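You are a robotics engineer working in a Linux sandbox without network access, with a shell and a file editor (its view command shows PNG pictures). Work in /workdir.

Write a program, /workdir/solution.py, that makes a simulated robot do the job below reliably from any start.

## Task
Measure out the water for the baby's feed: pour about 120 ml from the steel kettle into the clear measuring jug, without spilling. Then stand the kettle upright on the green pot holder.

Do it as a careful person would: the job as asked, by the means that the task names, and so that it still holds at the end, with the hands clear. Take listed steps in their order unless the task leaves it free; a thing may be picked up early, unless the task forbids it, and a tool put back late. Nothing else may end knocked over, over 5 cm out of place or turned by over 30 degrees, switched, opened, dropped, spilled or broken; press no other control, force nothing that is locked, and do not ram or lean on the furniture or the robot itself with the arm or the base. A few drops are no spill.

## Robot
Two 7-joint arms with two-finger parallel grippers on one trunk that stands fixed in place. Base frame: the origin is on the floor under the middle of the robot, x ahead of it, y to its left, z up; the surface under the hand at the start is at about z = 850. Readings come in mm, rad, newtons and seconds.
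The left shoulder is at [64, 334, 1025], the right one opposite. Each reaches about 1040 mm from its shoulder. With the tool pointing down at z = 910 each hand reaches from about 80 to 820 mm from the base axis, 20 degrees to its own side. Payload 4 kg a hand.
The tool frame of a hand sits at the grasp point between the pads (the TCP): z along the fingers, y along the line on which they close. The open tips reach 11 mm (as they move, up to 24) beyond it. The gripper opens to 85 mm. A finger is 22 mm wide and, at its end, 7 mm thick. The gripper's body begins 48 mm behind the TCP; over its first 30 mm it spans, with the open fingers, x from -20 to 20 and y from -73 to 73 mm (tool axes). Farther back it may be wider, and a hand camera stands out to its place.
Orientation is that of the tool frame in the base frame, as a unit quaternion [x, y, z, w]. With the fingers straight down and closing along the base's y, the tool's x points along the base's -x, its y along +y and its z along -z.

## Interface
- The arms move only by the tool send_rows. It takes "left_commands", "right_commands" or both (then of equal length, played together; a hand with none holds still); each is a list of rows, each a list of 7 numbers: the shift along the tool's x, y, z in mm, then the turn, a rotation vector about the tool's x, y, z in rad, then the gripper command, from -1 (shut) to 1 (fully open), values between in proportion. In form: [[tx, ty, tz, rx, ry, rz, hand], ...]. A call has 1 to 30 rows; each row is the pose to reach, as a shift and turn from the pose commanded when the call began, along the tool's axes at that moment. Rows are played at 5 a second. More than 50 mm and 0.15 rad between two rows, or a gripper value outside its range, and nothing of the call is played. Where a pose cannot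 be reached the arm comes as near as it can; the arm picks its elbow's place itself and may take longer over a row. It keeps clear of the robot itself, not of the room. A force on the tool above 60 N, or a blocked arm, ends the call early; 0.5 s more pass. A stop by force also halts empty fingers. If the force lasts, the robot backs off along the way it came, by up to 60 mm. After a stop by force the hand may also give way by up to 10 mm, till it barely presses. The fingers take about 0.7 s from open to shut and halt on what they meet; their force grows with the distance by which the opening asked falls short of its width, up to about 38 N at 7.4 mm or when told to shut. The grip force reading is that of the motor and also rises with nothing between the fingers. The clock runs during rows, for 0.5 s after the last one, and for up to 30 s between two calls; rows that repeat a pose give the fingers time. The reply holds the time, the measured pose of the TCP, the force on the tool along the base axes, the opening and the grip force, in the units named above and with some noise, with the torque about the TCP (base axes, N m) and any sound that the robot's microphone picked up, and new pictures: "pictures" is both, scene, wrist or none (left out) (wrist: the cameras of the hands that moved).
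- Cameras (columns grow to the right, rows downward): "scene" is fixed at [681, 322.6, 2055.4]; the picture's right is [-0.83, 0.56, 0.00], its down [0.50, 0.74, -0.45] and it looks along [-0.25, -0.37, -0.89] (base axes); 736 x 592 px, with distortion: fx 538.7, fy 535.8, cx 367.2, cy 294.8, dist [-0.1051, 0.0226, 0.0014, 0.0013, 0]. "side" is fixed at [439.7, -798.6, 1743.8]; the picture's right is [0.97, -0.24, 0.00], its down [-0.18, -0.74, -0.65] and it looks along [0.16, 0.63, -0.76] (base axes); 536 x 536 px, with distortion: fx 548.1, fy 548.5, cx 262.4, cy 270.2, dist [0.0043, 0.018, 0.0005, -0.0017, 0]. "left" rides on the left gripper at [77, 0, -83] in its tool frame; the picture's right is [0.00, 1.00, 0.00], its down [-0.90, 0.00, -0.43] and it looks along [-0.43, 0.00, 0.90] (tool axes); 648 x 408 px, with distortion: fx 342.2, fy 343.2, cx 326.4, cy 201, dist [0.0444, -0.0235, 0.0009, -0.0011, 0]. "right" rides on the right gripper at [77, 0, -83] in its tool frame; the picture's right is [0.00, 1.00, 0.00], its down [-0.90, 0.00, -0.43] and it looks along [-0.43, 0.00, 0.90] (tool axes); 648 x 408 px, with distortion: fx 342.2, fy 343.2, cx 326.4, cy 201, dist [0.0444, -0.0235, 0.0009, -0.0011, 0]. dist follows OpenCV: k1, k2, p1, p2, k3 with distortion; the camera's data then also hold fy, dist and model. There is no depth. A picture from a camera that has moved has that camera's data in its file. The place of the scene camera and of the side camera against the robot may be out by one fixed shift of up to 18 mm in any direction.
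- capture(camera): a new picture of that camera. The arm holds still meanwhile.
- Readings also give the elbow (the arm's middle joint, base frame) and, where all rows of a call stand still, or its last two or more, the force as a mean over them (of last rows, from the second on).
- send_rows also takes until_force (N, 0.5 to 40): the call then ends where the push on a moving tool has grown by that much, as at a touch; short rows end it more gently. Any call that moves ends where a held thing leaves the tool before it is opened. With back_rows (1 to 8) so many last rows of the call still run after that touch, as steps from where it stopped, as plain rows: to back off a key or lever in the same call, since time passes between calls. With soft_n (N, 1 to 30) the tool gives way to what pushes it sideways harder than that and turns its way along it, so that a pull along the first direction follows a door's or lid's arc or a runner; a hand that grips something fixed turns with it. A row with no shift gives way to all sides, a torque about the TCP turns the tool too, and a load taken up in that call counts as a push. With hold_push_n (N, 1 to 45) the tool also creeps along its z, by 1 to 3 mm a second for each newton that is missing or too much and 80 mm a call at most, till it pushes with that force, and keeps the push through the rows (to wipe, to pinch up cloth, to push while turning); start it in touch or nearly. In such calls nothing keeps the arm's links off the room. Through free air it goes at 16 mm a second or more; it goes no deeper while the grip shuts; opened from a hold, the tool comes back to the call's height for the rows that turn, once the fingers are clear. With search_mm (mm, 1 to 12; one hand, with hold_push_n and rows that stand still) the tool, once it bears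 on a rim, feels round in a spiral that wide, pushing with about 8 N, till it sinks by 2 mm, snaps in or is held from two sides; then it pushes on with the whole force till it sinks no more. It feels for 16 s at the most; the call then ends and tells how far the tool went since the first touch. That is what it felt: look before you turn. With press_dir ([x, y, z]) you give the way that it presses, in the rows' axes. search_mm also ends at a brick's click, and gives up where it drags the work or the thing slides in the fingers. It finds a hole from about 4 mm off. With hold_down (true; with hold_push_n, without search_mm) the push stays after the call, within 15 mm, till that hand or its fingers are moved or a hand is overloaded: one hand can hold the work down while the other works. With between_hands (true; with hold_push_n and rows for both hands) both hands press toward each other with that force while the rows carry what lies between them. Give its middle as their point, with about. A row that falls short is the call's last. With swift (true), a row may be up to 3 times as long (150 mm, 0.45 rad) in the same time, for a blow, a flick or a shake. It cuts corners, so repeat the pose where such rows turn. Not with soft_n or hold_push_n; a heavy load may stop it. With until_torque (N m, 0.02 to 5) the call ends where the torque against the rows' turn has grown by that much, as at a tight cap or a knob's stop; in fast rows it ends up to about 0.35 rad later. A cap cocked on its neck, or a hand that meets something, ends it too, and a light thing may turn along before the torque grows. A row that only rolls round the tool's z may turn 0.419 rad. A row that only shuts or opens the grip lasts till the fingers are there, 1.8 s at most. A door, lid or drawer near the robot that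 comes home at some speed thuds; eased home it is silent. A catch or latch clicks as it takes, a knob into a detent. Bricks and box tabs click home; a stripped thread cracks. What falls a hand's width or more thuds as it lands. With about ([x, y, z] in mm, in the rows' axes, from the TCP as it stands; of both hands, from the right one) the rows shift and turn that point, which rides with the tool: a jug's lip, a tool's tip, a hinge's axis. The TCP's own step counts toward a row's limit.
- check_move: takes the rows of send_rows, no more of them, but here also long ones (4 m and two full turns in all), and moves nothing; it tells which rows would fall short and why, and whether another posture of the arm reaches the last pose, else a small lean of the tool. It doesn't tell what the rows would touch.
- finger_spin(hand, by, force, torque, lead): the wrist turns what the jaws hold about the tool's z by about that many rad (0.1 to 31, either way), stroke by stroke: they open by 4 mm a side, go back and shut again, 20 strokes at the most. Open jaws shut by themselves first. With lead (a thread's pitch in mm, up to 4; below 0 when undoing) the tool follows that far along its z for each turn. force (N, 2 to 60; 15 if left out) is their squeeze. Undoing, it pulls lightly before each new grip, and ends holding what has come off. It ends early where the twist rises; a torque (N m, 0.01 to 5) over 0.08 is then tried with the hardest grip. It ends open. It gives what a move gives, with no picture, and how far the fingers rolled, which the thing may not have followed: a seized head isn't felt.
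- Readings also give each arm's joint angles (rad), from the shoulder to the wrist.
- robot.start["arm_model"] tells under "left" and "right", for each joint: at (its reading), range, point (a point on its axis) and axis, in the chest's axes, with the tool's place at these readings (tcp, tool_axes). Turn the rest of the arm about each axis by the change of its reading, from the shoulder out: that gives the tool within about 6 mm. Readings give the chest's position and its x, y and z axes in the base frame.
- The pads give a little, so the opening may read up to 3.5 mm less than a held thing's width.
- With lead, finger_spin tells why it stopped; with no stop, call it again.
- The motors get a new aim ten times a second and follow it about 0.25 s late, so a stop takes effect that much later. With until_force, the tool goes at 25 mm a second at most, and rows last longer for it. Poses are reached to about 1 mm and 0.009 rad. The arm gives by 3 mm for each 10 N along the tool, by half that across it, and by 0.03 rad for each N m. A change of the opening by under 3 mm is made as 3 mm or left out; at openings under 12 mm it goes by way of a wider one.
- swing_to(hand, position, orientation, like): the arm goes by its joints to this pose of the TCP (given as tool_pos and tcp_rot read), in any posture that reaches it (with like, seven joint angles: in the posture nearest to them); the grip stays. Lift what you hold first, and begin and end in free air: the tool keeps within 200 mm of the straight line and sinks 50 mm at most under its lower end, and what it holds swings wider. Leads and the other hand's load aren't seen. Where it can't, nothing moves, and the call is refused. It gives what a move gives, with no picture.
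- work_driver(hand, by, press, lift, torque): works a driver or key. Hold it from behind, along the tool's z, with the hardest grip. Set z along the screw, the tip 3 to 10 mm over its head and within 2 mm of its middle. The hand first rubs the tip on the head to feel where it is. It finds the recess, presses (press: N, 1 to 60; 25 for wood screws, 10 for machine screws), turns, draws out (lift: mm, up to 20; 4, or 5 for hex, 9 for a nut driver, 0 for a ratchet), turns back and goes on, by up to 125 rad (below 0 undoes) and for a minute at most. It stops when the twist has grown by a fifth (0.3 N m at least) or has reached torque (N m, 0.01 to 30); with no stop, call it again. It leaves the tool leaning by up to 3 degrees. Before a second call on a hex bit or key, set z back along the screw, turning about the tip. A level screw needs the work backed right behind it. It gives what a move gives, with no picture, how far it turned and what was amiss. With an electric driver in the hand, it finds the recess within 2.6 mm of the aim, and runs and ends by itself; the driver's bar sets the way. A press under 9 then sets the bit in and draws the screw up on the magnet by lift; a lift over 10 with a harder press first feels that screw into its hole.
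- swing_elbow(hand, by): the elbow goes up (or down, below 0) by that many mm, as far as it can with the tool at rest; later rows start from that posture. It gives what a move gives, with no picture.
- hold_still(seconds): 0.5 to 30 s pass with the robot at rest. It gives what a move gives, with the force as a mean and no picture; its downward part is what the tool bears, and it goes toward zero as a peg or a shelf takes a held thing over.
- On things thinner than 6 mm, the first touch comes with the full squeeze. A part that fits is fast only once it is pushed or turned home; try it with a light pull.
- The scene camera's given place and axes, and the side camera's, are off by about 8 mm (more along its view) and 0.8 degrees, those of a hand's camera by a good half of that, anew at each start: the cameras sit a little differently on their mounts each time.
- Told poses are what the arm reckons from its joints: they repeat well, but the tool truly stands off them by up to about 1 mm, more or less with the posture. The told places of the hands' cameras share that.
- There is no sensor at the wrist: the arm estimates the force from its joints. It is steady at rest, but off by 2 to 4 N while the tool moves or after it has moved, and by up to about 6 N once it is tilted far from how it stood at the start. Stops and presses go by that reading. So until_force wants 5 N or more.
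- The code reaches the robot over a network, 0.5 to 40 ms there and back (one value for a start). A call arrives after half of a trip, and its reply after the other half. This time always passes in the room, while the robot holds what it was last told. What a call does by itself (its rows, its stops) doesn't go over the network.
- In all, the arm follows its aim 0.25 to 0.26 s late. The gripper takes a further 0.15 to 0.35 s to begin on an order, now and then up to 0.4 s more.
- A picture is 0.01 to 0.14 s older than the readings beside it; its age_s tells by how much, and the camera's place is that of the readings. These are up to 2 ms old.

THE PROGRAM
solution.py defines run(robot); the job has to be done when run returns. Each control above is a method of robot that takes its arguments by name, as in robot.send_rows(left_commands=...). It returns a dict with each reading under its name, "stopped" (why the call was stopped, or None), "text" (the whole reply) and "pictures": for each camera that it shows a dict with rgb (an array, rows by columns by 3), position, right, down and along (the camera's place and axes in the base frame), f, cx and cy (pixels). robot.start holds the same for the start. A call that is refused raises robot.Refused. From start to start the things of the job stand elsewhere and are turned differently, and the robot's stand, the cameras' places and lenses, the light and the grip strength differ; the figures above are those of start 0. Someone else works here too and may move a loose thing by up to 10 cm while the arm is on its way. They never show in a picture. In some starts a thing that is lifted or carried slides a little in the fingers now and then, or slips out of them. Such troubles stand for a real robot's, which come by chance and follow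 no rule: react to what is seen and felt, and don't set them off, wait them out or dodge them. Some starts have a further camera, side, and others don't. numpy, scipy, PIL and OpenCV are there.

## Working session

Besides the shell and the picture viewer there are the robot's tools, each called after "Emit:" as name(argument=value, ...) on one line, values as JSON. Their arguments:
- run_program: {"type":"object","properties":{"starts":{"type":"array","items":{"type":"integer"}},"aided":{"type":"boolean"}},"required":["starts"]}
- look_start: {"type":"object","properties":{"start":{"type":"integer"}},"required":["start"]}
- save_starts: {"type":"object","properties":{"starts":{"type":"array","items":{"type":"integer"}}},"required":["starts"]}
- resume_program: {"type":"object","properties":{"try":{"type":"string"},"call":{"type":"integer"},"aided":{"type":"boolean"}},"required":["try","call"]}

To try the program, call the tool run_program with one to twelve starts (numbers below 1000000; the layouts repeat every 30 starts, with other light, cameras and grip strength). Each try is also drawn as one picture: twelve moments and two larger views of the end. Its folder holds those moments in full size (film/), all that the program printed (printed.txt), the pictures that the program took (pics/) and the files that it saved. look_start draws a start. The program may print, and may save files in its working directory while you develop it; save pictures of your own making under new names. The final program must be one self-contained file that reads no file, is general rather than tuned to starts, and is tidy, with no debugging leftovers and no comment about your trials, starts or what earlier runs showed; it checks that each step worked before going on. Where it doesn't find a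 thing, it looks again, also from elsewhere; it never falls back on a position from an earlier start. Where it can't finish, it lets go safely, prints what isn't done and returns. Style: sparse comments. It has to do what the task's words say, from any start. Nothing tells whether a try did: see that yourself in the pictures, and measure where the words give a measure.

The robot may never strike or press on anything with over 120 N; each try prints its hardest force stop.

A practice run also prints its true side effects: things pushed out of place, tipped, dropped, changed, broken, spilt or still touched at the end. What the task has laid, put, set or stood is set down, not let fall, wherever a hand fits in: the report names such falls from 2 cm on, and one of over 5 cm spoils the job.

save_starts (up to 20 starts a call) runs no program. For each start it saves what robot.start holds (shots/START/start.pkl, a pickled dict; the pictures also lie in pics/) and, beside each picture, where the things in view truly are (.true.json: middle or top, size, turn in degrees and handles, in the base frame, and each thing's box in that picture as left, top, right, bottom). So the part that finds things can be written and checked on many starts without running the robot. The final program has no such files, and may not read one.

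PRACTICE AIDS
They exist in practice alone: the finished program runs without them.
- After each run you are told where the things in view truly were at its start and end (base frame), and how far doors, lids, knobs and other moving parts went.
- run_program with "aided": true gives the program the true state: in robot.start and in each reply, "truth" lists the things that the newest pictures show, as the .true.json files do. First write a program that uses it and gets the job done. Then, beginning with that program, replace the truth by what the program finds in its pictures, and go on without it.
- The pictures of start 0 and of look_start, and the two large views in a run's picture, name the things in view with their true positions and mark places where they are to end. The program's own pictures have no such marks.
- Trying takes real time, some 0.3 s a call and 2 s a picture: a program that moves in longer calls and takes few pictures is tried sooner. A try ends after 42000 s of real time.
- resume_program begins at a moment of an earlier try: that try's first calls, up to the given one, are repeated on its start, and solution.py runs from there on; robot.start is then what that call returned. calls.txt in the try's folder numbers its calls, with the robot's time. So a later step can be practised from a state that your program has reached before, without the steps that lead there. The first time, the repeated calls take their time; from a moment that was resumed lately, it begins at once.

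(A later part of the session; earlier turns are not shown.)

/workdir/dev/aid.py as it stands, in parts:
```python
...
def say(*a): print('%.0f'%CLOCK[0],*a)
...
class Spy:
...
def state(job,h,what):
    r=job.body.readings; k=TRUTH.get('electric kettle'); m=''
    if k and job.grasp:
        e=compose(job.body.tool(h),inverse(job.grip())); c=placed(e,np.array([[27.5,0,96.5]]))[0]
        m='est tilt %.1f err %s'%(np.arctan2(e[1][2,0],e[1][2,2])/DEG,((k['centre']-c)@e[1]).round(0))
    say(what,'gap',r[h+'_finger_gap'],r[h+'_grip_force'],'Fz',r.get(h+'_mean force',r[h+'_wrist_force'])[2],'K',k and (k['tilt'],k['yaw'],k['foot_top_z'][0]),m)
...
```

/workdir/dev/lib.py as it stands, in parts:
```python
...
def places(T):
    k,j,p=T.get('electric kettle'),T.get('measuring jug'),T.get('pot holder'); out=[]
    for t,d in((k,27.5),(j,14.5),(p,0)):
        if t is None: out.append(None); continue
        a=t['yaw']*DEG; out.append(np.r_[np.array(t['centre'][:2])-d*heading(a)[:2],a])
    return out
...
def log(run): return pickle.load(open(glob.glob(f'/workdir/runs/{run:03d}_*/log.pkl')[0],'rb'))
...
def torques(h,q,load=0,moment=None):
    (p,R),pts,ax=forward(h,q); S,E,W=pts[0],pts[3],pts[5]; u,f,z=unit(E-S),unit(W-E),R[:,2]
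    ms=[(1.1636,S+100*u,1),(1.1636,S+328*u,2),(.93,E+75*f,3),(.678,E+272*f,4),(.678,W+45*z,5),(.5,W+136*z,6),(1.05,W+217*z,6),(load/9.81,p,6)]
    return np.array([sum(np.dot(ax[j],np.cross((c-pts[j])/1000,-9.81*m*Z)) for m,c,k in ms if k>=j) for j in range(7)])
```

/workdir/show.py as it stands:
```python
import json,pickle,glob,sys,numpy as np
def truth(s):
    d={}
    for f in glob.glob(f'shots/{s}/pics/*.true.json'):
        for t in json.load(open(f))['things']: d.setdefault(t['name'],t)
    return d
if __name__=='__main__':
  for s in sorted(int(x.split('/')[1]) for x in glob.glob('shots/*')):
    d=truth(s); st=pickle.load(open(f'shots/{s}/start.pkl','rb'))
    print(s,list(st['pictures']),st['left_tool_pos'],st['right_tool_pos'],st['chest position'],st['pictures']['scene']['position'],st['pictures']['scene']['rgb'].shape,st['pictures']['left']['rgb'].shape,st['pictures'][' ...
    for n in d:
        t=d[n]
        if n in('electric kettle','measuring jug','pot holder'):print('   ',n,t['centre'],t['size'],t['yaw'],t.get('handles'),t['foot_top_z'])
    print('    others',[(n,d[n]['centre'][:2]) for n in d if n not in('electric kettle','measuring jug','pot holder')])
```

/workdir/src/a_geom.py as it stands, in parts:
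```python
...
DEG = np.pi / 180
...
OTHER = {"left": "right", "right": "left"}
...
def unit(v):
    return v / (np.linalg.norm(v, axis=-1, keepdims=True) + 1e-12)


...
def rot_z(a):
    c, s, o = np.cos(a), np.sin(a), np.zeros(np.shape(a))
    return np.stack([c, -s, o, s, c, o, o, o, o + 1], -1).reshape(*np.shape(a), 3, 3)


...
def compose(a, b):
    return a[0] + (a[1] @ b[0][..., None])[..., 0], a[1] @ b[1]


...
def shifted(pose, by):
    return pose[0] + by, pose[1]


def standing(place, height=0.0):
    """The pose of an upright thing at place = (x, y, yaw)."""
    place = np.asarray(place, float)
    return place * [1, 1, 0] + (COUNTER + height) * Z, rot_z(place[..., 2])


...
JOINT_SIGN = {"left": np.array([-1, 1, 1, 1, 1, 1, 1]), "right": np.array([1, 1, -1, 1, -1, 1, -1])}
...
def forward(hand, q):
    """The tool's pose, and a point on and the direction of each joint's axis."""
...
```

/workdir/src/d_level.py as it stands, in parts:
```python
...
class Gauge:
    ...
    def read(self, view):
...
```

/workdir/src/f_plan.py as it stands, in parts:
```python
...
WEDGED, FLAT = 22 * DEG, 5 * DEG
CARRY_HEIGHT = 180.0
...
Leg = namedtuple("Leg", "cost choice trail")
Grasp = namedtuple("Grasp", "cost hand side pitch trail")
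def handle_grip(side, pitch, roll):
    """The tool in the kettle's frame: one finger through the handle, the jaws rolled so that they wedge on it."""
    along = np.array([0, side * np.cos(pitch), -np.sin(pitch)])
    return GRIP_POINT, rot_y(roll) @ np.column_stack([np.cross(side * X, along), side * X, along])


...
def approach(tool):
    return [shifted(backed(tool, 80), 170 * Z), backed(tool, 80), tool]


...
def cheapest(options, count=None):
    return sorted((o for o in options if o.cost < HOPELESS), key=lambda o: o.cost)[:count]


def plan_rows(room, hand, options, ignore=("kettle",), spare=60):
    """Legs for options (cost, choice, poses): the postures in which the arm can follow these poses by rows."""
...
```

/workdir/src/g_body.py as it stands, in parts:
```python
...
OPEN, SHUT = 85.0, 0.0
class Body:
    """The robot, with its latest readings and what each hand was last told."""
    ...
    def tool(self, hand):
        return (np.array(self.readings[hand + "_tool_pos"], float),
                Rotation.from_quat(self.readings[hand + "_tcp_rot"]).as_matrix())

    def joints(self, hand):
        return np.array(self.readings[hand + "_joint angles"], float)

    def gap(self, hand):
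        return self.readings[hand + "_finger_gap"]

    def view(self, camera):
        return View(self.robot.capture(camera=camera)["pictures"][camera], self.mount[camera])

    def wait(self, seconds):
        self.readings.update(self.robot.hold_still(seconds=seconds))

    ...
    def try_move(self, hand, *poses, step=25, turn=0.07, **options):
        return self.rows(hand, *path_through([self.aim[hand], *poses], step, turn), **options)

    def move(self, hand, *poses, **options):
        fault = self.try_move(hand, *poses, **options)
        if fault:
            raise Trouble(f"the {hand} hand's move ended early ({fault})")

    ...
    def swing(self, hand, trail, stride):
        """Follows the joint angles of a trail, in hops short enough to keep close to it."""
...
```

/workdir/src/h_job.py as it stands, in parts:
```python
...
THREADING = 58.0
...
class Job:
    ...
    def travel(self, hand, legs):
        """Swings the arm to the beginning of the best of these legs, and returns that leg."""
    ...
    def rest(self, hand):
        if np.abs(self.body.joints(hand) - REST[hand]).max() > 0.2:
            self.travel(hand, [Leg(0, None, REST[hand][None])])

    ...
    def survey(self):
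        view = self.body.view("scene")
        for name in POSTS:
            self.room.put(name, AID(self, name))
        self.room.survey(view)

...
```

```bash
cd /workdir && cat src/h_job.py dev/aid.py dev/lib.py
```

```text
# ---------------------------------------------------------------- the job

REST = {hand: np.array([0.85 * np.sign(SHOULDER[hand][1]), -0.2, 0, 1.7, 0, 1.1, 0]) * JOINT_SIGN[hand]
        for hand in SHOULDER}
THREADING = 58.0


def roll_at(gap):
    """How far the jaws are rolled against the handle, which shows in their opening."""
    return np.interp(gap, (21.2, 21.6, 27.4, 40), (5, 8, 22, 42)) * DEG


class Job:
    def __init__(self, robot):
        self.body, self.room = Body(robot), Room()
        self.grasp = None

    def mind(self, hand, trail=()):
        """Makes this arm, its load and the way that it will go an obstacle for the other."""
        joints = np.array([self.body.joints(hand), *trail])
        balls = [arm_balls(hand, joints)]
        if self.grasp and self.grasp.hand == hand:
            kettle = compose(forward(hand, joints)[0], inverse(self.grip()))
            balls.append(placed(kettle, KETTLE_BALLS[:, :3] * [0.5, 0.5, 0.7] + 25 * Z))
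        self.room.other_arm = cKDTree(np.concatenate(balls, 1).reshape(-1, 3))

    def grip(self):
        return handle_grip(self.grasp.side, self.grasp.pitch, roll_at(self.body.gap(self.grasp.hand)))

    def travel(self, hand, legs):
        """Swings the arm to the beginning of the best of these legs, and returns that leg."""
        loaded = self.grasp and self.grasp.hand == hand
        fault = "no free way"
        for detours in (4, 12, 30):
            self.mind(OTHER[hand])
            cost, leg, trail = plan_swing(self.room, hand, self.body.joints(hand), legs, loaded and self.grip() or None,
                                          detours, ("kettle",) if self.grasp else ())
            self.room.other_arm = None
            if cost < HOPELESS:
                fault = self.body.swing(hand, trail, 0.45 if loaded else 0.9)
                if not fault:
                    return leg
            say('travel',hand,cost,fault)
        raise Trouble(f"the {hand} arm cannot get there ({fault})")

    def rest(self, hand):
        if np.abs(self.body.joints(hand) - REST[hand]).max() > 0.2:
            self.travel(hand, [Leg(0, None, REST[hand][None])])

    def look(self, hands, name, height, distance, elevations, busy=(), **options):
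        """Takes a hand's camera to where it sees the thing; busy is the way that the other arm will go."""
        target, best = standing(self.room.places[name], height)[0], []
        for hand in hands:
            if len(busy):
                self.mind(OTHER[hand], busy)
            legs = view_legs(self.room, hand, self.body.joints(hand), target, name, distance, elevations, **options)
            self.room.other_arm = None
            if legs and (not best or legs[0].cost < best[1][0].cost):
                best = hand, legs
        if not best:
            raise Trouble(f"no hand can get a view of the {name}")
        hand, legs = best
        if not len(busy):
            self.rest(OTHER[hand])
        self.travel(hand, legs)
        return hand

    def locate(self, name, camera):
        view = self.body.view(camera)
        self.room.put(name, AID(self, name))
        return view

    def survey(self):
        view = self.body.view("scene")
        for name in POSTS:
            self.room.put(name, AID(self, name))
        self.room.survey(view)

    def take_kettle(self, pouring):
        body, room = self.body, self.room
        ways = plan_grasp(room, room.places["kettle"], pouring)
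        if not ways:
            raise Trouble("no grasp")
        grasp = ways[0]
        hand = grasp.hand
        say('grasp',grasp[:4])
        self.rest(OTHER[hand])
        self.travel(hand, [Leg(0, None, grasp.trail)])
        grip = handle_grip(grasp.side, grasp.pitch, WEDGED)
        self.locate("kettle", hand); tag('hover')
        body.opening[hand] = THREADING
        _, before, at = approach(compose(standing(room.places["kettle"]), grip))
        body.move(hand, before)
        self.locate("kettle", hand); tag('pre')
        _, before, at = approach(compose(standing(room.places["kettle"]), grip))
        body.move(hand, before, at, step=10, until_force=15)
        body.view(hand); tag('at'); state(self,hand,'at')
        body.grip(hand, SHUT, 7)
        body.view(hand); tag('shut'); state(self,hand,'shut')
        self.grasp = grasp
        body.move(hand, shifted(at, 25 * Z), step=4)
        body.wait(1); state(self,hand,'lift25')
        body.move(hand, compose(standing(room.places["kettle"], CARRY_HEIGHT), self.grip()), step=15)
        body.wait(1); state(self,hand,'lifted')
        body.view(hand); tag('lifted')

    def pour(self):
        body, room = self.body, self.room
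        _, hand, side, pitch, _ = self.grasp
        legs = pour_legs(room, hand, side, pitch, pour_options(room))[:40]
        cost, leg, way = plan_swing(room, hand, body.joints(hand), legs, self.grip(), 4, ("kettle",))
        yaw, extra = leg.choice
        say('pour',cost,yaw/DEG,extra)
        eye = self.look([OTHER[hand]], "jug", 30, 280, (38, 30, 46), [*way, *leg.trail],
                        azimuth_cost=lambda a: penalty(np.abs(wrap(a - yaw)), 2, 1))
        self.travel(hand, [leg]); state(self,hand,'ready')
        body.wait(1)
        gauge = Gauge(self.locate("jug", eye), room.places["jug"]); tag('empty')

        def tip(tilt, turn):
            roll = roll_at(body.gap(hand))
            poses = [compose(pour_pose(room.places["jug"], yaw, extra, t), handle_grip(side, pitch, roll))
                     for t in np.linspace(self.tilt, tilt, 2 + int(abs(tilt - self.tilt) / 0.1))[1:]]
            body.move(hand, *poses, step=12, turn=turn)
            self.tilt = tilt + roll_at(body.gap(hand)) - roll

        self.tilt, ml = 0, 0
        tip(0, .03)
        while ml < TARGET_ML - 12 and self.tilt < MAX_TILT:
            tip(self.tilt + (10 if self.tilt < 19 * DEG else 2.5 if ml == 0 else 1) * DEG, 0.02)
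            if ml: body.wait(.8)
            ml = gauge.read(body.view(eye)); tag('pour'); state(self,hand,'tilt %.1f ml %.0f'%(self.tilt/DEG,ml))
            if 59<self.tilt/DEG<61.5: body.view(hand); tag('tilted')
        tip(self.tilt - 10 * DEG, 0.06)
        body.wait(3)
        ml = gauge.read(body.view(eye)); tag('pour'); state(self,hand,'tilt %.1f ml %.0f'%(self.tilt/DEG,ml))
        while self.tilt > 1 * DEG:
            tip(max(self.tilt - 12 * DEG, 0), 0.04); state(self,hand,'back %.1f'%(self.tilt/DEG))
        ml = gauge.read(body.view(eye)); tag('poured'); say('ml',ml)
        body.view(hand); tag('upright')

    def set_down(self):
        body, room = self.body, self.room
        hand = self.grasp.hand
        legs = landing_legs(room, hand, self.grip(), holder_spots(room, hand), HOLDER_HEIGHT)[:40]
        cost, leg, way = plan_swing(room, hand, body.joints(hand), legs, self.grip(), 4, ("kettle",))
        eye = self.look([OTHER[hand]], "holder", 100, 520, (30, 22, 40), [*way, *leg.trail])
        self.locate("holder", eye); tag('holder_watch')
        self.travel(hand, [leg]); state(self,hand,'above')
        self.locate("holder", eye); tag('holder_above')
        body.move(hand, compose(standing(leg.choice, HOLDER_HEIGHT + 30), self.grip()), step=15)
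        body.wait(1); state(self,hand,'low'); body.view(eye); tag('holder_low')
        say(body.try_move(hand, shifted(body.aim[hand], -45 * Z), step=2, until_force=6))
        body.wait(1); state(self,hand,'touch')
        body.grip(hand, THREADING); state(self,hand,'open')
        room.put("kettle", leg.choice)
        self.grasp = None
        body.move(hand, *approach(body.aim[hand])[1::-1], step=15); state(self,hand,'away')
        body.view(hand); tag('end_own'); body.view(eye); tag('end')

    def work(self):
        self.survey()
        for hand in sorted(SHOULDER, key=lambda h: -abs(self.body.tool(h)[0][1])):
            self.rest(hand)
        self.survey(); tag('scene')
        for name, height, distance, elevations in (("holder", 12, 400, (65, 55, 45)), ("jug", 70, 380, (55, 45, 65)),
                                                   ("kettle", 150, 360, (60, 50, 70, 40))):
            self.locate(name, self.look(SHOULDER, name, height, distance, elevations)); tag(name)
        self.take_kettle(True)
        self.pour()
        self.set_down()


import pickle, traceback, time
np.set_printoptions(precision=2, suppress=True, linewidth=170)
LOG=[]; TRUTH={}; CLOCK=[0]
def say(*a): print('%.0f'%CLOCK[0],*a)
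def tag(t): LOG[-1][0]=t
class Spy:
    def __init__(s,r):
        s.r=r; s.start=r.start; s.Refused=r.Refused; s.note('start',r.start)
    def note(s,n,r):
        CLOCK[0]=r.get('clock',CLOCK[0])
        for t in r.get('truth',[]):
            o=TRUTH.get(t['name'])
            if o and 'foot_top_z' in t and o['foot_top_z'][0]<864 and t['foot_top_z'][0]<864 and np.hypot(*np.subtract(t['centre'],o['centre'])[:2])>8: say('MOVED',t['name'],o['centre'],o['yaw'],t['centre'],t['yaw'],n)
            TRUTH[t['name']]=t
        LOG.append(['',n,r,dict(TRUTH)]); return r
    def __getattr__(s,n): return lambda **k: s.note(n,getattr(s.r,n)(**k))
def AID(job,name):
    n,d={'kettle':('electric kettle',27.5),'jug':('measuring jug',14.5),'holder':('pot holder',0)}[name]
    t=TRUTH[n]; a=t['yaw']*DEG; return np.r_[np.array(t['centre'][:2])-d*heading(a)[:2],a]
def state(job,h,what):
    r=job.body.readings; k=TRUTH.get('electric kettle'); m=''
    if k and job.grasp:
        e=compose(job.body.tool(h),inverse(job.grip())); c=placed(e,np.array([[27.5,0,96.5]]))[0]
        m='est tilt %.1f err %s'%(np.arctan2(e[1][2,0],e[1][2,2])/DEG,((k['centre']-c)@e[1]).round(0))
    say(what,'gap',r[h+'_finger_gap'],r[h+'_grip_force'],'Fz',r.get(h+'_mean force',r[h+'_wrist_force'])[2],'K',k and (k['tilt'],k['yaw'],k['foot_top_z'][0]),m)
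def run(robot):
    try: Job(Spy(robot)).work()
    except Exception: traceback.print_exc(file=__import__('sys').stdout)
    say('calls',len(LOG)); pickle.dump(LOG,open('log.pkl','wb'))
import sys,pickle,time,glob,json
sys.path.insert(0,'/workdir')
for f in sorted(glob.glob('/workdir/src/[a-y]_*.py')): exec(compile(open(f).read(),f,'exec'))
from show import truth
np.set_printoptions(precision=2,suppress=True,linewidth=170)
def start(s): return pickle.load(open(f'/workdir/shots/{s}/start.pkl','rb'))
def places(T):
    k,j,p=T.get('electric kettle'),T.get('measuring jug'),T.get('pot holder'); out=[]
    for t,d in((k,27.5),(j,14.5),(p,0)):
        if t is None: out.append(None); continue
        a=t['yaw']*DEG; out.append(np.r_[np.array(t['centre'][:2])-d*heading(a)[:2],a])
    return out
def gam(im,g=.7): return (255*(np.clip(im,0,255)/255.)**g).astype(np.uint8)
def savepng(n,im): cv2.imwrite(n,np.ascontiguousarray(im[...,::-1]))
def tile(ims,cols,out='/workdir/pics/m.png'):
    ims=[np.dstack([i]*3) if i.ndim==2 else i for i in ims]
    h=max(i.shape[0] for i in ims); w=max(i.shape[1] for i in ims); o=np.zeros((h*((len(ims)+cols-1)//cols),w*cols,3),np.uint8)
    for k,i in enumerate(ims): o[k//cols*h:k//cols*h+i.shape[0],k%cols*w:k%cols*w+i.shape[1]]=i
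    savepng(out,o)
def label(im,t): 
    im=np.ascontiguousarray(im); cv2.putText(im,str(t),(3,14),0,.5,(255,255,0),1); return im
def room_of(s):
    room=Room()
    for n,p in zip(('kettle','jug','holder'),places(truth(s))): room.put(n,p)
    room.survey(View(start(s)['pictures']['scene'])); return room
def why(room,hand,trail,ignore=('kettle',)):
    B=arm_balls(hand,trail); out={}
    h=B[...,2]-COUNTER; g=h-ARM_RADII; out['counter']=(int(g.min()),*map(int,np.unravel_index(g.argmin(),g.shape)))
    for n,L in room.layers.items():
        if n in ignore: continue
        for d,top in L:
            g=np.hypot(lookup(d,B),np.maximum(h-top,0))-ARM_RADII
            out[f'{n}{top}']=(int(g.min()),*map(int,np.unravel_index(g.argmin(),g.shape)))
    sl=np.minimum(trail-JOINT_MIN,JOINT_MAX-trail)
    return {k:v for k,v in out.items() if v[0]<45},'slack',sl.min(0),'q6',np.abs(trail[:,5]).min().round(2),'stride',np.abs(np.diff(trail,axis=0)).max().round(2),'E',B[:,17,2].min().round()
def tool_of(r,h): return np.array(r[h+'_tool_pos'],float),Rotation.from_quat(r[h+'_tcp_rot']).as_matrix()
def draw(v,pts,box=None,z=3,g=.7,col=(255,0,0),im=None):
    uv=v.project(pts).reshape(-1,2)
    if box is None:
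        ok=uv[v.covers(uv,-50)]; lo=np.maximum(ok.min(0)-15,0).astype(int); hi=(ok.max(0)+15).astype(int); box=(*lo,*hi)
    c=cv2.resize(gam(v.rgb if im is None else im,g)[box[1]:box[3],box[0]:box[2]],None,fx=z,fy=z,interpolation=cv2.INTER_CUBIC)
    for p in (uv-box[:2]+.5)*z-.5: cv2.circle(c,(int(round(p[0])),int(round(p[1]))),1,col,-1)
    return c
def grid(im,r1,r2,s,step=20):
    im=np.ascontiguousarray(im).copy()
    for x in range(int(np.ceil(r1[0]/step)*step),int(r1[1]),step):
        u=int(round((x-r1[0])/s)); im[::5,u]=(255,255,0); cv2.putText(im,str(x),(u+1,10),0,.35,(255,0,0))
    for y in range(int(np.ceil(r2[0]/step)*step),int(r2[1]),step):
        v=min(int(round((r2[1]-y)/s)),im.shape[0]-1); im[v,::5]=(255,255,0); cv2.putText(im,str(y),(1,v-1),0,.35,(255,0,0))
    return im
def ortho(v,o,e1,e2,r1,r2,s=.5,g=.7,step=20):
    a=np.arange(r1[0],r1[1],s); b=np.arange(r2[1],r2[0],-s)
    uv=v.project(o+a[None,:,None]*e1+b[:,None,None]*e2).astype(np.float32)
    im=gam(cv2.remap(v.rgb,uv[...,0],uv[...,1],cv2.INTER_CUBIC),g)
    return grid(im,r1,r2,s,step) if step else im
def log(run): return pickle.load(open(glob.glob(f'/workdir/runs/{run:03d}_*/log.pkl')[0],'rb'))
def views(run):
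    L=log(run); st=L[0][2]; m={h:calibrate(st['pictures'][h],tool_of(st,h)) for h in OTHER}; m.update(scene=np.zeros(3),side=np.zeros(3)); out=[]; last=dict(st)
    for t,n,r,T in L:
        if n=='capture':
            (c,p),=r['pictures'].items(); v=View(p,m[c]); v.tag,v.cam,v.T,v.r,v.run=t,c,T,dict(last),run; v.now={x['name'] for x in r.get('truth',[])}; out.append(v)
        else: last.update(r)
    return out
def torques(h,q,load=0,moment=None):
    (p,R),pts,ax=forward(h,q); S,E,W=pts[0],pts[3],pts[5]; u,f,z=unit(E-S),unit(W-E),R[:,2]
    ms=[(1.1636,S+100*u,1),(1.1636,S+328*u,2),(.93,E+75*f,3),(.678,E+272*f,4),(.678,W+45*z,5),(.5,W+136*z,6),(1.05,W+217*z,6),(load/9.81,p,6)]
    return np.array([sum(np.dot(ax[j],np.cross((c-pts[j])/1000,-9.81*m*Z)) for m,c,k in ms if k>=j) for j in range(7)])
```

```bash
cd /workdir && cat runs/015_start9/printed.txt; cat runs/015_start9/calls.txt | cut -c1-220 | tail -15; cat > /tmp/a.py <<'E'
exec(open('/workdir/dev/lib.py').read())
L=log(15)
for t,n,r,T in L[-9:]:
    if n!='capture': print(n,t,r['text'][:1500]); print('---')
E
python3 /tmp/a.py
```

```text
30 grasp (np.float64(1.271491683195025), 'left', 1, np.float64(0.4363323129985824))
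50 at gap 58.5 0.0 Fz 1.2 K (0, -162.0, 850.0) 
53 shut gap 27.2 40.8 Fz 1.33 K (3, -159.0, 847.0) 
56 lift25 gap 26.3 42.0 Fz -6.47 K (4, -156.0, 847.0) est tilt -0.4 err [  1. -10.   3.]
Traceback (most recent call last):
  File "solution.py", line 831, in run
    try: Job(Spy(robot)).work()
         ~~~~~~~~~~~~~~~~~~~~^^
  File "solution.py", line 800, in work
    self.take_kettle(True)
    ~~~~~~~~~~~~~~~~^^^^^^
  File "solution.py", line 734, in take_kettle
    body.move(hand, compose(standing(room.places["kettle"], CARRY_HEIGHT), self.grip()), step=15)
    ~~~~~~~~~^^^^^^^^^^^^^^^^^^^^^^^^^^^^^^^^^^^^^^^^^^^^^^^^^^^^^^^^^^^^^^^^^^^^^^^^^^^^^^^^^^^^
  File "solution.py", line 609, in move
    raise Trouble(f"the {hand} hand's move ended early ({fault})")
<run_path>.Trouble: the left hand's move ended early (stopped in row 9 (left hand): the arm was blocked; the commanded pose is now the measured one)
58 calls 30
15 30.4 s capture
16 35.5 s swing_to
17 38.6 s swing_to
18 41.7 s swing_to
19 43.4 s swing_to
20 43.4 s capture
21 46.1 s send_rows
22 46.1 s capture
23 50.0 s send_rows
24 50.1 s capture
25 52.6 s send_rows
26 52.6 s capture
27 54.5 s send_rows
28 56.0 s hold_still
29 58.2 s send_rows
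send_rows  clock: 46.1
left_tool_pos: [580.5, -238.8, 986.8]
left_tcp_rot: [0.61, -0.568, 0.523, 0.179]
left_wrist_force: [1.2, 0.3, 1.4]
left_moment: [0.29, 0.15, -0.11]
left_finger_gap: 58.5
left_grip_force: 0.1
left_joint angles: [1.007, 0.784, 0.522, 1.658, -2.271, 0.747, 2.655]
left_elbow: [224.9, 79.9, 1320.9]
right_tool_pos: [317.9, -621.5, 1194.3]
right_tcp_rot: [0.878, -0.396, 0.245, 0.111]
right_wrist_force: [0.6, 0.0, 0.8]
right_moment: [0.06, 0.09, -0.11]
right_finger_gap: 85.1
right_grip_force: 0.0
right_joint angles: [-0.827, -0.204, 0.017, 1.703, 0.005, 1.096, 0.0]
right_elbow: [-1.0, -271.2, 1436.9]
left joints allow a turn about the tool's z of: [1.92, -6.283]
chest position: [-0.0, 0.0, 1024.8]
chest axes: [[1.0, 0.0, 0.0], [0.0, 1.0, 0.0], [0.0, 0.0, 1.0]]
---
send_rows  clock: 50.0
left_tool_pos: [615.3, -303.6, 955.3]
left_tcp_rot: [0.61, -0.568, 0.522, 0.179]
left_wrist_force: [1.0, 0.3, 1.2]
left_moment: [0.25, 0.25, 0.1]
left_finger_gap: 58.5
left_grip_force: 0.0
left_joint angles: [0.997, 0.948, 0.49, 1.395, -2.257, 0.651, 2.543]
left_elbow: [252.0, 44.8, 1268.1]
right_tool_pos: [317.9, -621.5, 1194.4]
right_tcp_rot: [0.878, -0.396, 0.245, 0.111]
right_wrist_force: [0.6, -0.1, 0.7]
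right_moment: [0.06, 0.09, -0.11]
right_finger_gap: 85.1
right_grip_force: 0.0
right_joint angles: [-0.827, -0.204, 0.017, 1.703, 0.005, 1.096, 0.0]
right_elbow: [-1.0, -271.2, 1436.9]
left joints allow a turn about the tool's z of: [1.92, -6.283]
chest position: [-0.0, 0.0, 1024.8]
chest axes: [[1.0, 0.0, 0.0], [0.0, 1.0, 0.0], [0.0, 0.0, 1.0]]
---
send_rows  clock: 52.6
left_tool_pos: [613.0, -305.6, 952.8]
left_tcp_rot: [0.615, -0.565, 0.515, 0.194]
left_wrist_force: [-1.1, -2.3, 1.5]
left_mean force: [-0.52, -1.61, 1.33]
left_moment: [-0.08, 1.17, 0.06]
left_finger_gap: 27.2
left_grip_force: 40.8
left_joint angles: [0.981, 0.951, 0.471, 1.384, -2.227, 0.66, 2.503]
left_elbow: [255.9, 47.0, 1267.1]
right_tool_pos: [317.9, -621.6, 1194.3]
right_tcp_rot: [0.878, -0.396, 0.245, 0.111]
right_wrist_force: [0.6, -0.1, 0.7]
right_mean force: [0.58, -0.02, 0.69]
right_moment: [0.06, 0.08, -0.1]
right_finger_gap: 85.1
right_grip_force: 0.1
right_joint angles: [-0.827, -0.204, 0.017, 1.703, 0.005, 1.096, -0.002]
right_elbow: [-1.0, -271.2, 1436.9]
left joints allow a turn about the tool's z of: [1.92, -6.283]
chest position: [-0.0, -0.1, 1024.8]
chest axes: [[1.0, 0.0, 0.0], [0.0, 1.0, 0.0001], [0.0, -0.0001, 1.0]]
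---
send_rows  clock: 54.5
left_tool_pos: [614.7, -302.4, 955.8]
left_tcp_rot: [0.622, -0.568, 0.505, 0.19]
left_wrist_force: [0.0, 1.7, -5.5]
left_moment: [-0.18, 1.12, -0.07]
left_finger_gap: 26.3
left_grip_force: 41.7
left_joint angles: [0.976, 0.935, 0.466, 1.372, -2.155, 0.632, 2.438]
left_elbow: [255.8, 51.9, 1271.9]
right_tool_pos: [318.2, -621.6, 1194.2]
right_tcp_rot: [0.878, -0.396, 0.245, 0.111]
right_wrist_force: [0.6, -0.1, 0.6]
right_moment: [0.06, 0.07, -0.1]
right_finger_gap: 85.1
right_grip_force: 0.0
right_joint angles: [-0.827, -0.204, 0.017, 1.703, 0.005, 1.096, -0.002]
right_elbow: [-1.0, -271.2, 1436.9]
left joints allow a turn about the tool's z of: [1.92, -6.283]
chest position: [0.2, -0.1, 1024.8]
chest axes: [[1.0, 0.0, -0.0003], [0.0, 1.0, 0.0001], [0.0003, -0.0001, 1.0]]
---
hold_still  clock: 56.0
left_tool_pos: [614.2, -302.6, 956.6]
left_tcp_rot: [0.622, -0.567, 0.506, 0.19]
left_wrist_force: [-0.2, 0.3, -6.5]
left_mean force: [-0.33, 0.4, -6.47]
left_moment: [-0.11, 1.04, 0.14]
left_finger_gap: 26.3
left_grip_force: 42.0
left_joint angles: [0.976, 0.934, 0.468, 1.374, -2.155, 0.632, 2.44]
left_elbow: [255.9, 52.1, 1272.9]
right_tool_pos: [318.1, -621.6, 1194.2]
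right_tcp_rot: [0.878, -0.396, 0.245, 0.111]
right_wrist_force: [0.6, -0.1, 0.7]
right_mean force: [0.57, -0.03, 0.69]
right_moment: [0.06, 0.08, -0.11]
right_finger_gap: 85.1
right_grip_force: 0.1
right_joint angles: [-0.827, -0.204, 0.017, 1.703, 0.005, 1.096, -0.002]
right_elbow: [-1.0, -271.2, 1436.9]
chest position: [0.2, -0.1, 1024.8]
chest axes: [[1.0, 0.0, -0.0002], [0.0, 1.0, 0.0001], [0.0002, -0.0001, 1.0]]
---
send_rows  clock: 58.2
left_tool_pos: [613.4, -302.0, 964.1]
left_tcp_rot: [0.648, -0.584, 0.456, 0.178]
left_wrist_force: [-0.3, 1.0, -7.1]
left_moment: [0.07, 1.12, 0.27]
left_finger_gap: 26.0
left_grip_force: 41.7
left_joint angles: [0.972, 0.904, 0.466, 1.278, -1.765, 0.56, 2.046]
left_elbow: [252.9, 58.9, 1282.8]
right_tool_pos: [318.1, -621.3, 1194.3]
right_tcp_rot: [0.878, -0.396, 0.245, 0.111]
right_wrist_force: [-0.7, 0.9, 0.8]
right_moment: [0.05, 0.02, -0.12]
right_finger_gap: 85.1
right_grip_force: 0.1
right_joint angles: [-0.827, -0.204, 0.017, 1.703, 0.005, 1.096, -0.002]
right_elbow: [-1.0, -271.2, 1436.9]
left joints allow a turn about the tool's z of: [1.047, -5.061]
chest position: [0.1, 0.0, 1024.8]
chest axes: [[1.0, 0.0, -0.0001], [0.0, 1.0, 0.0], [0.0001, 0.0, 1.0]]
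stops so far: 1
stopped in row 9 (left hand): the arm was blocked; the commanded pose is now the measured one
---
```

```bash
cd /workdir && cat > /tmp/a.py <<'E'
exec(open('/workdir/dev/lib.py').read())
print(places(truth(9)))
for k,t in truth(9).items(): print(k,t.get('centre'),t.get('size'))
for run in (11,12,13,15):
    try: L=log(run)
    except Exception as e: print(run,e); continue
    best=[]
    for x in L:
        r=x[2] if len(x)==4 else x[1]
        if not isinstance(r,dict): continue
        for h in OTHER:
            if h+'_joint angles' in r and r[h+'_wrist_force'][2]<-4:
                q=np.array(r[h+'_joint angles']); best.append((abs(torques(h,q,0)[1]).round(1),abs(torques(h,q,-r[h+'_wrist_force'][2])[1]).round(1),r[h+'_wrist_force'],r[h+'_tool_pos'],list(q)))
    print(run)
    for b in sorted(best,key=lambda b:-b[1])[:6]: print('  ',[float(b[0]),float(b[1])],b[2],b[3],np.array(b[4]))
E
python3 /tmp/a.py; ls runs/015_start9 runs/015_start9/film
```

```text
[array([ 735.15, -264.5 ,   -2.83]), array([592.54,  20.8 ,   2.78]), array([633.  , 342.  ,  -1.73])]
electric kettle [709.0, -273.0, 946.0] [220.0, 164.0, 193.0]
measuring jug [579.0, 26.0, 922.0] [173.0, 120.0, 145.0]
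pot holder [633.0, 342.0, 856.0] [182.0, 201.0, 12.0]
kitchen scale tare button [345.0, -784.0, 869.0] None
kettle switch [634.0, -298.0, 1038.0] None
11 list index out of range
12 list index out of range
13
   [23.0, 35.2] [0.9, -4.7, -15.4] [848.8, -396.4, 1080.2] [-0.16  0.73 -0.23  1.69 -0.33 -0.8  -0.02]
   [23.0, 35.1] [0.6, -4.5, -15.3] [848.8, -396.4, 1080.1] [-0.16  0.73 -0.23  1.69 -0.33 -0.8  -0.02]
   [21.9, 28.9] [-2.0, -3.7, -13.2] [780.2, -379.7, 1071.4] [-0.83  0.94 -0.65  1.47  1.68 -0.83 -1.16]
   [21.9, 27.1] [-2.0, -2.7, -9.8] [780.8, -378.9, 1071.3] [-0.82  0.94 -0.65  1.47  1.68 -0.83 -1.16]
   [18.7, 24.4] [-1.2, -2.7, -13.0] [742.9, -334.6, 1124.0] [-0.87  0.78 -0.76  1.67  1.5  -0.73 -0.53]
   [17.4, 22.9] [-0.9, -5.0, -13.4] [722.5, -311.0, 1125.6] [-0.87  0.73 -0.77  1.79  1.34 -0.74 -0.21]
15
   [26.2, 32.1] [-0.3, 1.0, -7.1] [613.4, -302.0, 964.1] [ 0.97  0.9   0.47  1.28 -1.76  0.56  2.05]
   [26.0, 31.4] [-0.2, 0.3, -6.5] [614.2, -302.6, 956.6] [ 0.98  0.93  0.47  1.37 -2.15  0.63  2.44]
   [26.0, 30.6] [0.0, 1.7, -5.5] [614.7, -302.4, 955.8] [ 0.98  0.94  0.47  1.37 -2.15  0.63  2.44]
runs/015_start9:
calls.txt
film
film.png
log.pkl
pics
printed.txt
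solution.py

runs/015_start9/film:
00_0s.png
01_1s.png
02_8s.png
03_13s.png
04_20s.png
05_20s.png
06_28s.png
07_36s.png
08_42s.png
09_50s.png
10_56s.png
11_58s.png
```

```bash
cd /workdir && cat > dev/x1.py <<'E'

def torques(h,q,load=0):
    (p,R),pts,ax=forward(h,q); S,E,W=pts[0],pts[3],pts[5]; u,f,z=unit(E-S),unit(W-E),R[:,2]
    ms=[(1.1636,S+100*u,1),(1.1636,S+328*u,2),(.93,E+75*f,3),(.678,E+272*f,4),(.678,W+45*z,5),(.5,W+136*z,6),(1.05,W+217*z,6),(load/9.81,p,6)]
    return np.array([sum(np.dot(ax[j],np.cross((c-pts[j])/1000,-9.81*m*Z)) for m,c,k in ms if k>=j) for j in range(7)])
def show(job,h,w,load=0):
    b=job.body; r=b.readings
    say(w,'pos',np.array(r[h+'_tool_pos']),'err',b.tool(h)[0]-b.aim[h][0],'F',r.get(h+'_mean force'),'M',r[h+'_moment'],'gap',b.gap(h),'T',torques(h,b.joints(h),load),'q',b.joints(h))
def work(self):
    body,room=self.body,self.room
    self.survey()
    self.rest('right'); self.rest('left')
    self.survey()
    hand='right'; kettle=standing(room.places['kettle']); lifted=standing(room.places['kettle'],CARRY_HEIGHT); ways=[]
    for side,pitch in product((1,-1),np.array([15,25])*DEG):
        grip=handle_grip(side,pitch,WEDGED)
        for t in plan_rows(room,hand,[(0,None,approach(compose(kettle,grip))+[compose(lifted,grip)])],spare=40)[:1]:
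            ways.append(Grasp(t.cost,hand,side,pitch,t.trail))
    grasp=cheapest(ways)[0]; say(grasp[:4])
    self.travel(hand,[Leg(0,None,grasp.trail)])
    grip=handle_grip(grasp.side,grasp.pitch,WEDGED)
    body.opening[hand]=THREADING
    _,before,at=approach(compose(kettle,grip))
    body.move(hand,before); body.move(hand,at,step=10,until_force=15)
    body.grip(hand,SHUT,7); self.grasp=grasp; show(self,hand,'shut')
    body.move(hand,shifted(at,25*Z),step=4); body.wait(1); show(self,hand,'25',14); body.view('scene'); state(self,hand,'25')
    body.move(hand,shifted(at,180*Z),step=15); body.wait(1); show(self,hand,'180',14); body.view('scene'); state(self,hand,'180')
    for i in range(20):
        f=body.try_move(hand,shifted(body.aim[hand],np.array([0,35,0])),step=15); body.wait(.6); show(self,hand,str(f),14)
        if f: break
    body.view('scene'); state(self,hand,'end')
    h='left'; p=np.array([500,800,1100.]); R=rot_z(.9)@np.array([[0,0,1],[0,-1,0],[1,0,0.]])
    self.grasp=None
    q=np.array([-0.9,.8,0,1.2,0,-.5,0])*JOINT_SIGN[h]*[-1,1,1,1,1,1,1]
    say(body.swing(h,np.array([body.joints(h),q]),3)); show(self,h,'L')
    for q2,q4 in((1.0,.9),(1.15,.6),(1.3,.35),(1.4,.2)):
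        q[1],q[3],q[5]=q2,q4,1.5-q2-q4-.2
        say(body.swing(h,np.array([body.joints(h),q]),3)); body.wait(1); show(self,h,'L')
Job.work=work
E
cat dev/aid.py dev/x1.py > /tmp/x.py; sh build.sh /tmp/x.py; cat build.sh
```

```text
cd /workdir; cat src/[a-y]_*.py "$@" > solution.py
```

Emit:
run_program(starts=[9], aided=true)

```text
start 9: the program ran to its end; ended at 75 s after 46 calls; force stops 0; side effects: kettle is still touched; picture: runs/016_start9/film.png
truly, at the start (base frame, mm): electric kettle middle [709.0, -273.0, 946.0], turned -162.0 degrees; measuring jug middle [579.0, 26.0, 922.0], turned 159.0 degrees; pot holder middle [633.0, 342.0, 856.0], turned -99.0 degrees; kitchen scale tare button middle [345.0, -784.0, 869.0], slid to -0.0 (shut 0.0, open 2.0); kettle switch middle [634.0, -298.0, 1038.0], turned to 0.0 degrees (shut 0.0, open 12.0)
truly, at the end (base frame, mm): electric kettle middle [702.0, 14.0, 1131.0], turned -155.0 degrees; measuring jug middle [579.0, 26.0, 922.0], turned 159.0 degrees; pot holder middle [633.0, 342.0, 856.0], turned -99.0 degrees; kettle switch middle [627.0, -27.0, 1217.0], turned to -0.0 degrees (shut 0.0, open 12.0); kettle lid middle [723.0, 18.0, 1220.0], turned to -0.0 degrees (shut 0.0, open 80.0); baby bottle middle [800.0, -27.0, 896.0], turned -115.0 degrees; jar lid middle [782.0, 61.0, 857.0], turned -90.0 degrees; baby bottle hood middle [871.0, -72.0, 884.0], turned -70.0 degrees; milk powder jar middle [815.0, 152.0, 897.0], turned -90.0 degrees; teal teat ring middle [871.0, -72.0, 877.0], turned -70.0 degrees; measuring scoop middle [836.0, 149.0, 891.0], turned 179.0 degrees
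truly, parts that move: kitchen scale tare button slides from 0 (shut) to 2 (open) mm: -0 at the start, -0 to -0 on the way, -0 at the end; kettle switch turns from 0 (shut) to 12 (open) degrees: 0 at the start, 0 to 0 on the way, -0 at the end; kettle lid turns from 0 (shut) to 80 (open) degrees: -0 at the start, -0 to -0 on the way, -0 at the end
0.52 -0.16  0.  ] F [0.47, -2.99, -10.46] M [-0.17, 0.89, 0.14] gap 29.1 T [ 0.   25.89 -8.31 11.83 -6.74 -1.5   0.  ] q [ 1.02  0.73  0.58  1.19  0.79  1.47 -2.21]
54 None pos [ 615.  -163.7 1135.3] err [-0.32 -0.26  0.3 ] F [1.01, -2.28, -9.26] M [-0.13, 0.83, 0.11] gap 29.1 T [ 0.   27.4  -8.44 11.64 -6.81 -1.31  0.  ] q [ 1.03  0.79  0.57  1.07  0.76  1.54 -2.18]
57 None pos [ 615.2 -128.7 1135.1] err [-0.12 -0.26  0.1 ] F [-1.2, -0.67, -10.24] M [-0.44, 0.81, 0.32] gap 29.1 T [ 0.   29.01 -8.48 11.45 -6.84 -1.07  0.  ] q [ 1.04  0.86  0.56  0.93  0.74  1.63 -2.15]
59 None pos [ 614.8  -93.6 1135. ] err [-0.52 -0.16  0.  ] F [1.09, -0.98, -10.87] M [-0.32, 1.0, -0.07] gap 27.2 T [ 0.   30.75 -8.33 11.21 -6.81 -0.76 -0.  ] q [ 1.04  0.93  0.55  0.76  0.72  1.72 -2.1 ]
61 None pos [ 615.   -59.3 1135.2] err [-0.32 -0.86  0.2 ] F [0.5, 0.26, -10.94] M [-0.45, 0.87, -0.03] gap 27.2 T [ 0.   32.68 -7.84 10.86 -6.68 -0.26 -0.  ] q [ 1.02  1.03  0.55  0.53  0.7   1.84 -2.03]
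64 right hand out of reach, approached as far as the arm can pos [ 614.2  -29.5 1134.4] err [-0.2  0.3  0. ] F [2.03, -2.59, -8.3] M [0.06, 1.08, -0.09] gap 27.2 T [ 0.   34.71 -6.49 10.11 -6.27  0.56 -0.  ] q [ 0.97  1.17  0.56  0.19  0.7   2.   -1.91]
64 end gap 27.2 42.2 Fz -8.3 K (4, -155.0, 1024.0) est tilt -0.5 err [  2. -15.   3.]
69 None
69 L pos [ 618.1 1031.7 1209.2] err [0.12 0.16 0.13] F [0.8, 0.12, 1.17] M [-0.41, 0.07, 0.44] gap 85.1 T [ 0.   26.56  0.32 11.71  0.    3.19  0.  ] q [-0.9   0.8  -0.    1.2   0.01 -0.5  -0.01]
69 it found no way there; nothing moved
70 L pos [ 618.3 1031.7 1209. ] err [ 0.32  0.16 -0.07] F [0.33, -2.01, 1.0] M [-0.37, 0.02, 0.34] gap 85.1 T [ 0.   26.56  0.32 11.71  0.    3.19 -0.  ] q [-0.9   0.8  -0.    1.2   0.01 -0.49 -0.01]
70 it found no way there; nothing moved
72 L pos [ 618.3 1031.7 1209. ] err [ 0.32  0.16 -0.07] F [0.31, -2.02, 1.01] M [-0.38, 0.02, 0.34] gap 85.1 T [ 0.   26.56  0.32 11.71  0.    3.19 -0.  ] q [-0.9   0.8  -0.    1.2   0.01 -0.49 -0.01]
72 it found no way there; nothing moved
74 L pos [ 618.3 1031.7 1209.1] err [0.32 0.16 0.03] F [0.32, -1.98, 1.03] M [-0.37, 0.02, 0.34] gap 85.1 T [ 0.   26.56  0.32 11.71  0.    3.19 -0.  ] q [-0.9   0.8  -0.    1.2   0.01 -0.49 -0.01]
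74 it found no way there; nothing moved
75 L pos [ 618.3 1031.7 1209.1] err [0.32 0.16 0.03] F [0.27, -1.96, 1.01] M [-0.36, 0.02, 0.34] gap 85.1 T [ 0.   26.56  0.32 11.71  0.    3.19 -0.  ] q [-0.9   0.8  -0.    1.2   0.01 -0.49 -0.01]
75 calls 43
```

```bash
cd /workdir && head -14 runs/016_start9/printed.txt
```

```text
20 (np.float64(0.0), 'right', 1, np.float64(0.4363323129985824))
37 shut pos [ 613.3 -306.2  952.6] err [-2.02 -2.76 -2.4 ] F [-0.58, -1.81, -0.07] M [-0.23, 1.08, -0.12] gap 26.9 T [ 0.   19.2  -5.69  5.39 -1.99 -1.81 -0.  ] q [ 0.93  0.87  0.58  1.64  0.9   1.02 -2.61]
41 25 pos [ 615.  -303.4  979.6] err [-0.32  0.04 -0.4 ] F [0.0, -2.32, -10.23] M [-0.35, 0.98, 0.09] gap 29.7 T [ 0.   23.71 -9.81  8.67 -4.92 -3.93  0.  ] q [ 0.94  0.82  0.59  1.64  0.9   1.04 -2.59]
41 25 gap 29.7 41.8 Fz -10.23 K (2, -153.0, 868.0) est tilt 3.8 err [  3. -16.   4.]
45 180 pos [ 614.7 -303.2 1133.9] err [-0.62  0.24 -1.1 ] F [0.69, -0.59, -9.3] M [-0.35, 1.08, 0.01] gap 29.1 T [ 0.   22.06 -7.64 12.47 -6.34 -1.88 -0.  ] q [ 0.95  0.59  0.62  1.46  0.89  1.25 -2.27]
45 180 gap 29.1 41.6 Fz -9.3 K (2, -153.0, 1024.0) est tilt 2.6 err [  2. -16.   3.]
48 None pos [ 615.3 -268.2 1135.2] err [-0.02  0.24  0.2 ] F [-0.5, -0.64, -10.77] M [-0.43, 1.0, 0.24] gap 29.1 T [ 0.   23.24 -7.88 12.24 -6.51 -1.77  0.  ] q [ 0.98  0.64  0.61  1.38  0.86  1.32 -2.25]
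50 None pos [ 615.1 -233.8 1135.4] err [-0.22 -0.36  0.4 ] F [1.33, -0.69, -10.88] M [-0.43, 0.84, 0.05] gap 29.1 T [ 0.   24.49 -8.12 12.03 -6.63 -1.65  0.  ] q [ 1.    0.68  0.59  1.29  0.82  1.39 -2.23]
52 None pos [ 614.8 -198.6 1135. ] err [-0.52 -0.16  0.  ] F [0.47, -2.99, -10.46] M [-0.17, 0.89, 0.14] gap 29.1 T [ 0.   25.89 -8.31 11.83 -6.74 -1.5   0.  ] q [ 1.02  0.73  0.58  1.19  0.79  1.47 -2.21]
54 None pos [ 615.  -163.7 1135.3] err [-0.32 -0.26  0.3 ] F [1.01, -2.28, -9.26] M [-0.13, 0.83, 0.11] gap 29.1 T [ 0.   27.4  -8.44 11.64 -6.81 -1.31  0.  ] q [ 1.03  0.79  0.57  1.07  0.76  1.54 -2.18]
57 None pos [ 615.2 -128.7 1135.1] err [-0.12 -0.26  0.1 ] F [-1.2, -0.67, -10.24] M [-0.44, 0.81, 0.32] gap 29.1 T [ 0.   29.01 -8.48 11.45 -6.84 -1.07  0.  ] q [ 1.04  0.86  0.56  0.93  0.74  1.63 -2.15]
59 None pos [ 614.8  -93.6 1135. ] err [-0.52 -0.16  0.  ] F [1.09, -0.98, -10.87] M [-0.32, 1.0, -0.07] gap 27.2 T [ 0.   30.75 -8.33 11.21 -6.81 -0.76 -0.  ] q [ 1.04  0.93  0.55  0.76  0.72  1.72 -2.1 ]
61 None pos [ 615.   -59.3 1135.2] err [-0.32 -0.86  0.2 ] F [0.5, 0.26, -10.94] M [-0.45, 0.87, -0.03] gap 27.2 T [ 0.   32.68 -7.84 10.86 -6.68 -0.26 -0.  ] q [ 1.02  1.03  0.55  0.53  0.7   1.84 -2.03]
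64 right hand out of reach, approached as far as the arm can pos [ 614.2  -29.5 1134.4] err [-0.2  0.3  0. ] F [2.03, -2.59, -8.3] M [0.06, 1.08, -0.09] gap 27.2 T [ 0.   34.71 -6.49 10.11 -6.27  0.56 -0.  ] q [ 0.97  1.17  0.56  0.19  0.7   2.   -1.91]
```

View /workdir/runs/016_start9/film.png

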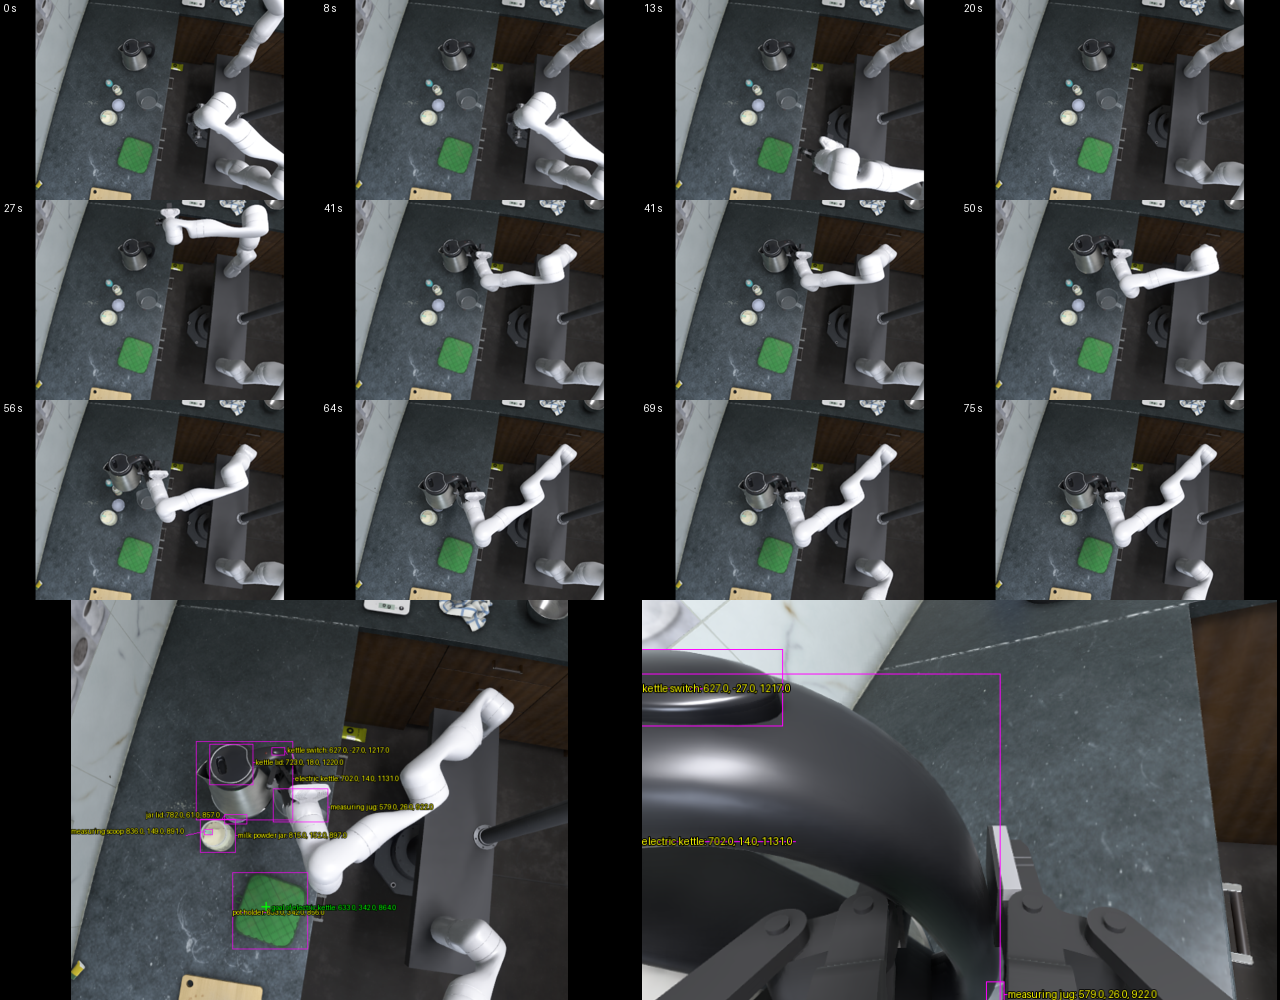

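```bash
cd /workdir && cat > dev/x2.py <<'E'

def torques(h,q,load=0):
    (p,R),pts,ax=forward(h,q); S,E,W=pts[0],pts[3],pts[5]; u,f,z=unit(E-S),unit(W-E),R[:,2]
    ms=[(1.1636,S+100*u,1),(1.1636,S+328*u,2),(.93,E+75*f,3),(.678,E+272*f,4),(.678,W+45*z,5),(.5,W+136*z,6),(1.05,W+217*z,6),(load/9.81,p,6)]
    return np.array([sum(np.dot(ax[j],np.cross((c-pts[j])/1000,-9.81*m*Z)) for m,c,k in ms if k>=j) for j in range(7)])
def show(b,h,w):
    r=b.readings; F=r.get(h+'_mean force')
    say(w,'pos',np.array(r[h+'_tool_pos']),'err',b.tool(h)[0]-b.aim[h][0],'F',F,'gap',b.gap(h),'T0 %.1f'%torques(h,b.joints(h))[1],'T',torques(h,b.joints(h),1.2-F[2]),'q',b.joints(h))
def run(robot):
    b=Body.__new__(Body); b.robot=Spy(robot); b.readings=dict(robot.start); h='left'
    at=(np.array([615.3,-303.6,980.3]),Rotation.from_quat([0.61,-0.568,0.522,0.179]).as_matrix())
    b.aim={h:at}; b.opening={h:SHUT}
    show(b,h,'start')
    for i in range(9):
        f=b.try_move(h,shifted(b.aim[h],np.array([-8,16,0.])),step=5); b.wait(1); show(b,h,str(f))
    for i in range(4):
        f=b.try_move(h,shifted(b.aim[h],np.array([0,0,40.])),step=10); b.wait(1); show(b,h,str(f))
    for i in range(14):
        f=b.try_move(h,shifted(b.aim[h],np.array([12,-14,0.])),step=5); b.wait(1); show(b,h,str(f))
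        if f: break
E
cat dev/aid.py dev/x2.py > /tmp/x.py; sh build.sh /tmp/x.py
```

```text
(no output)
```

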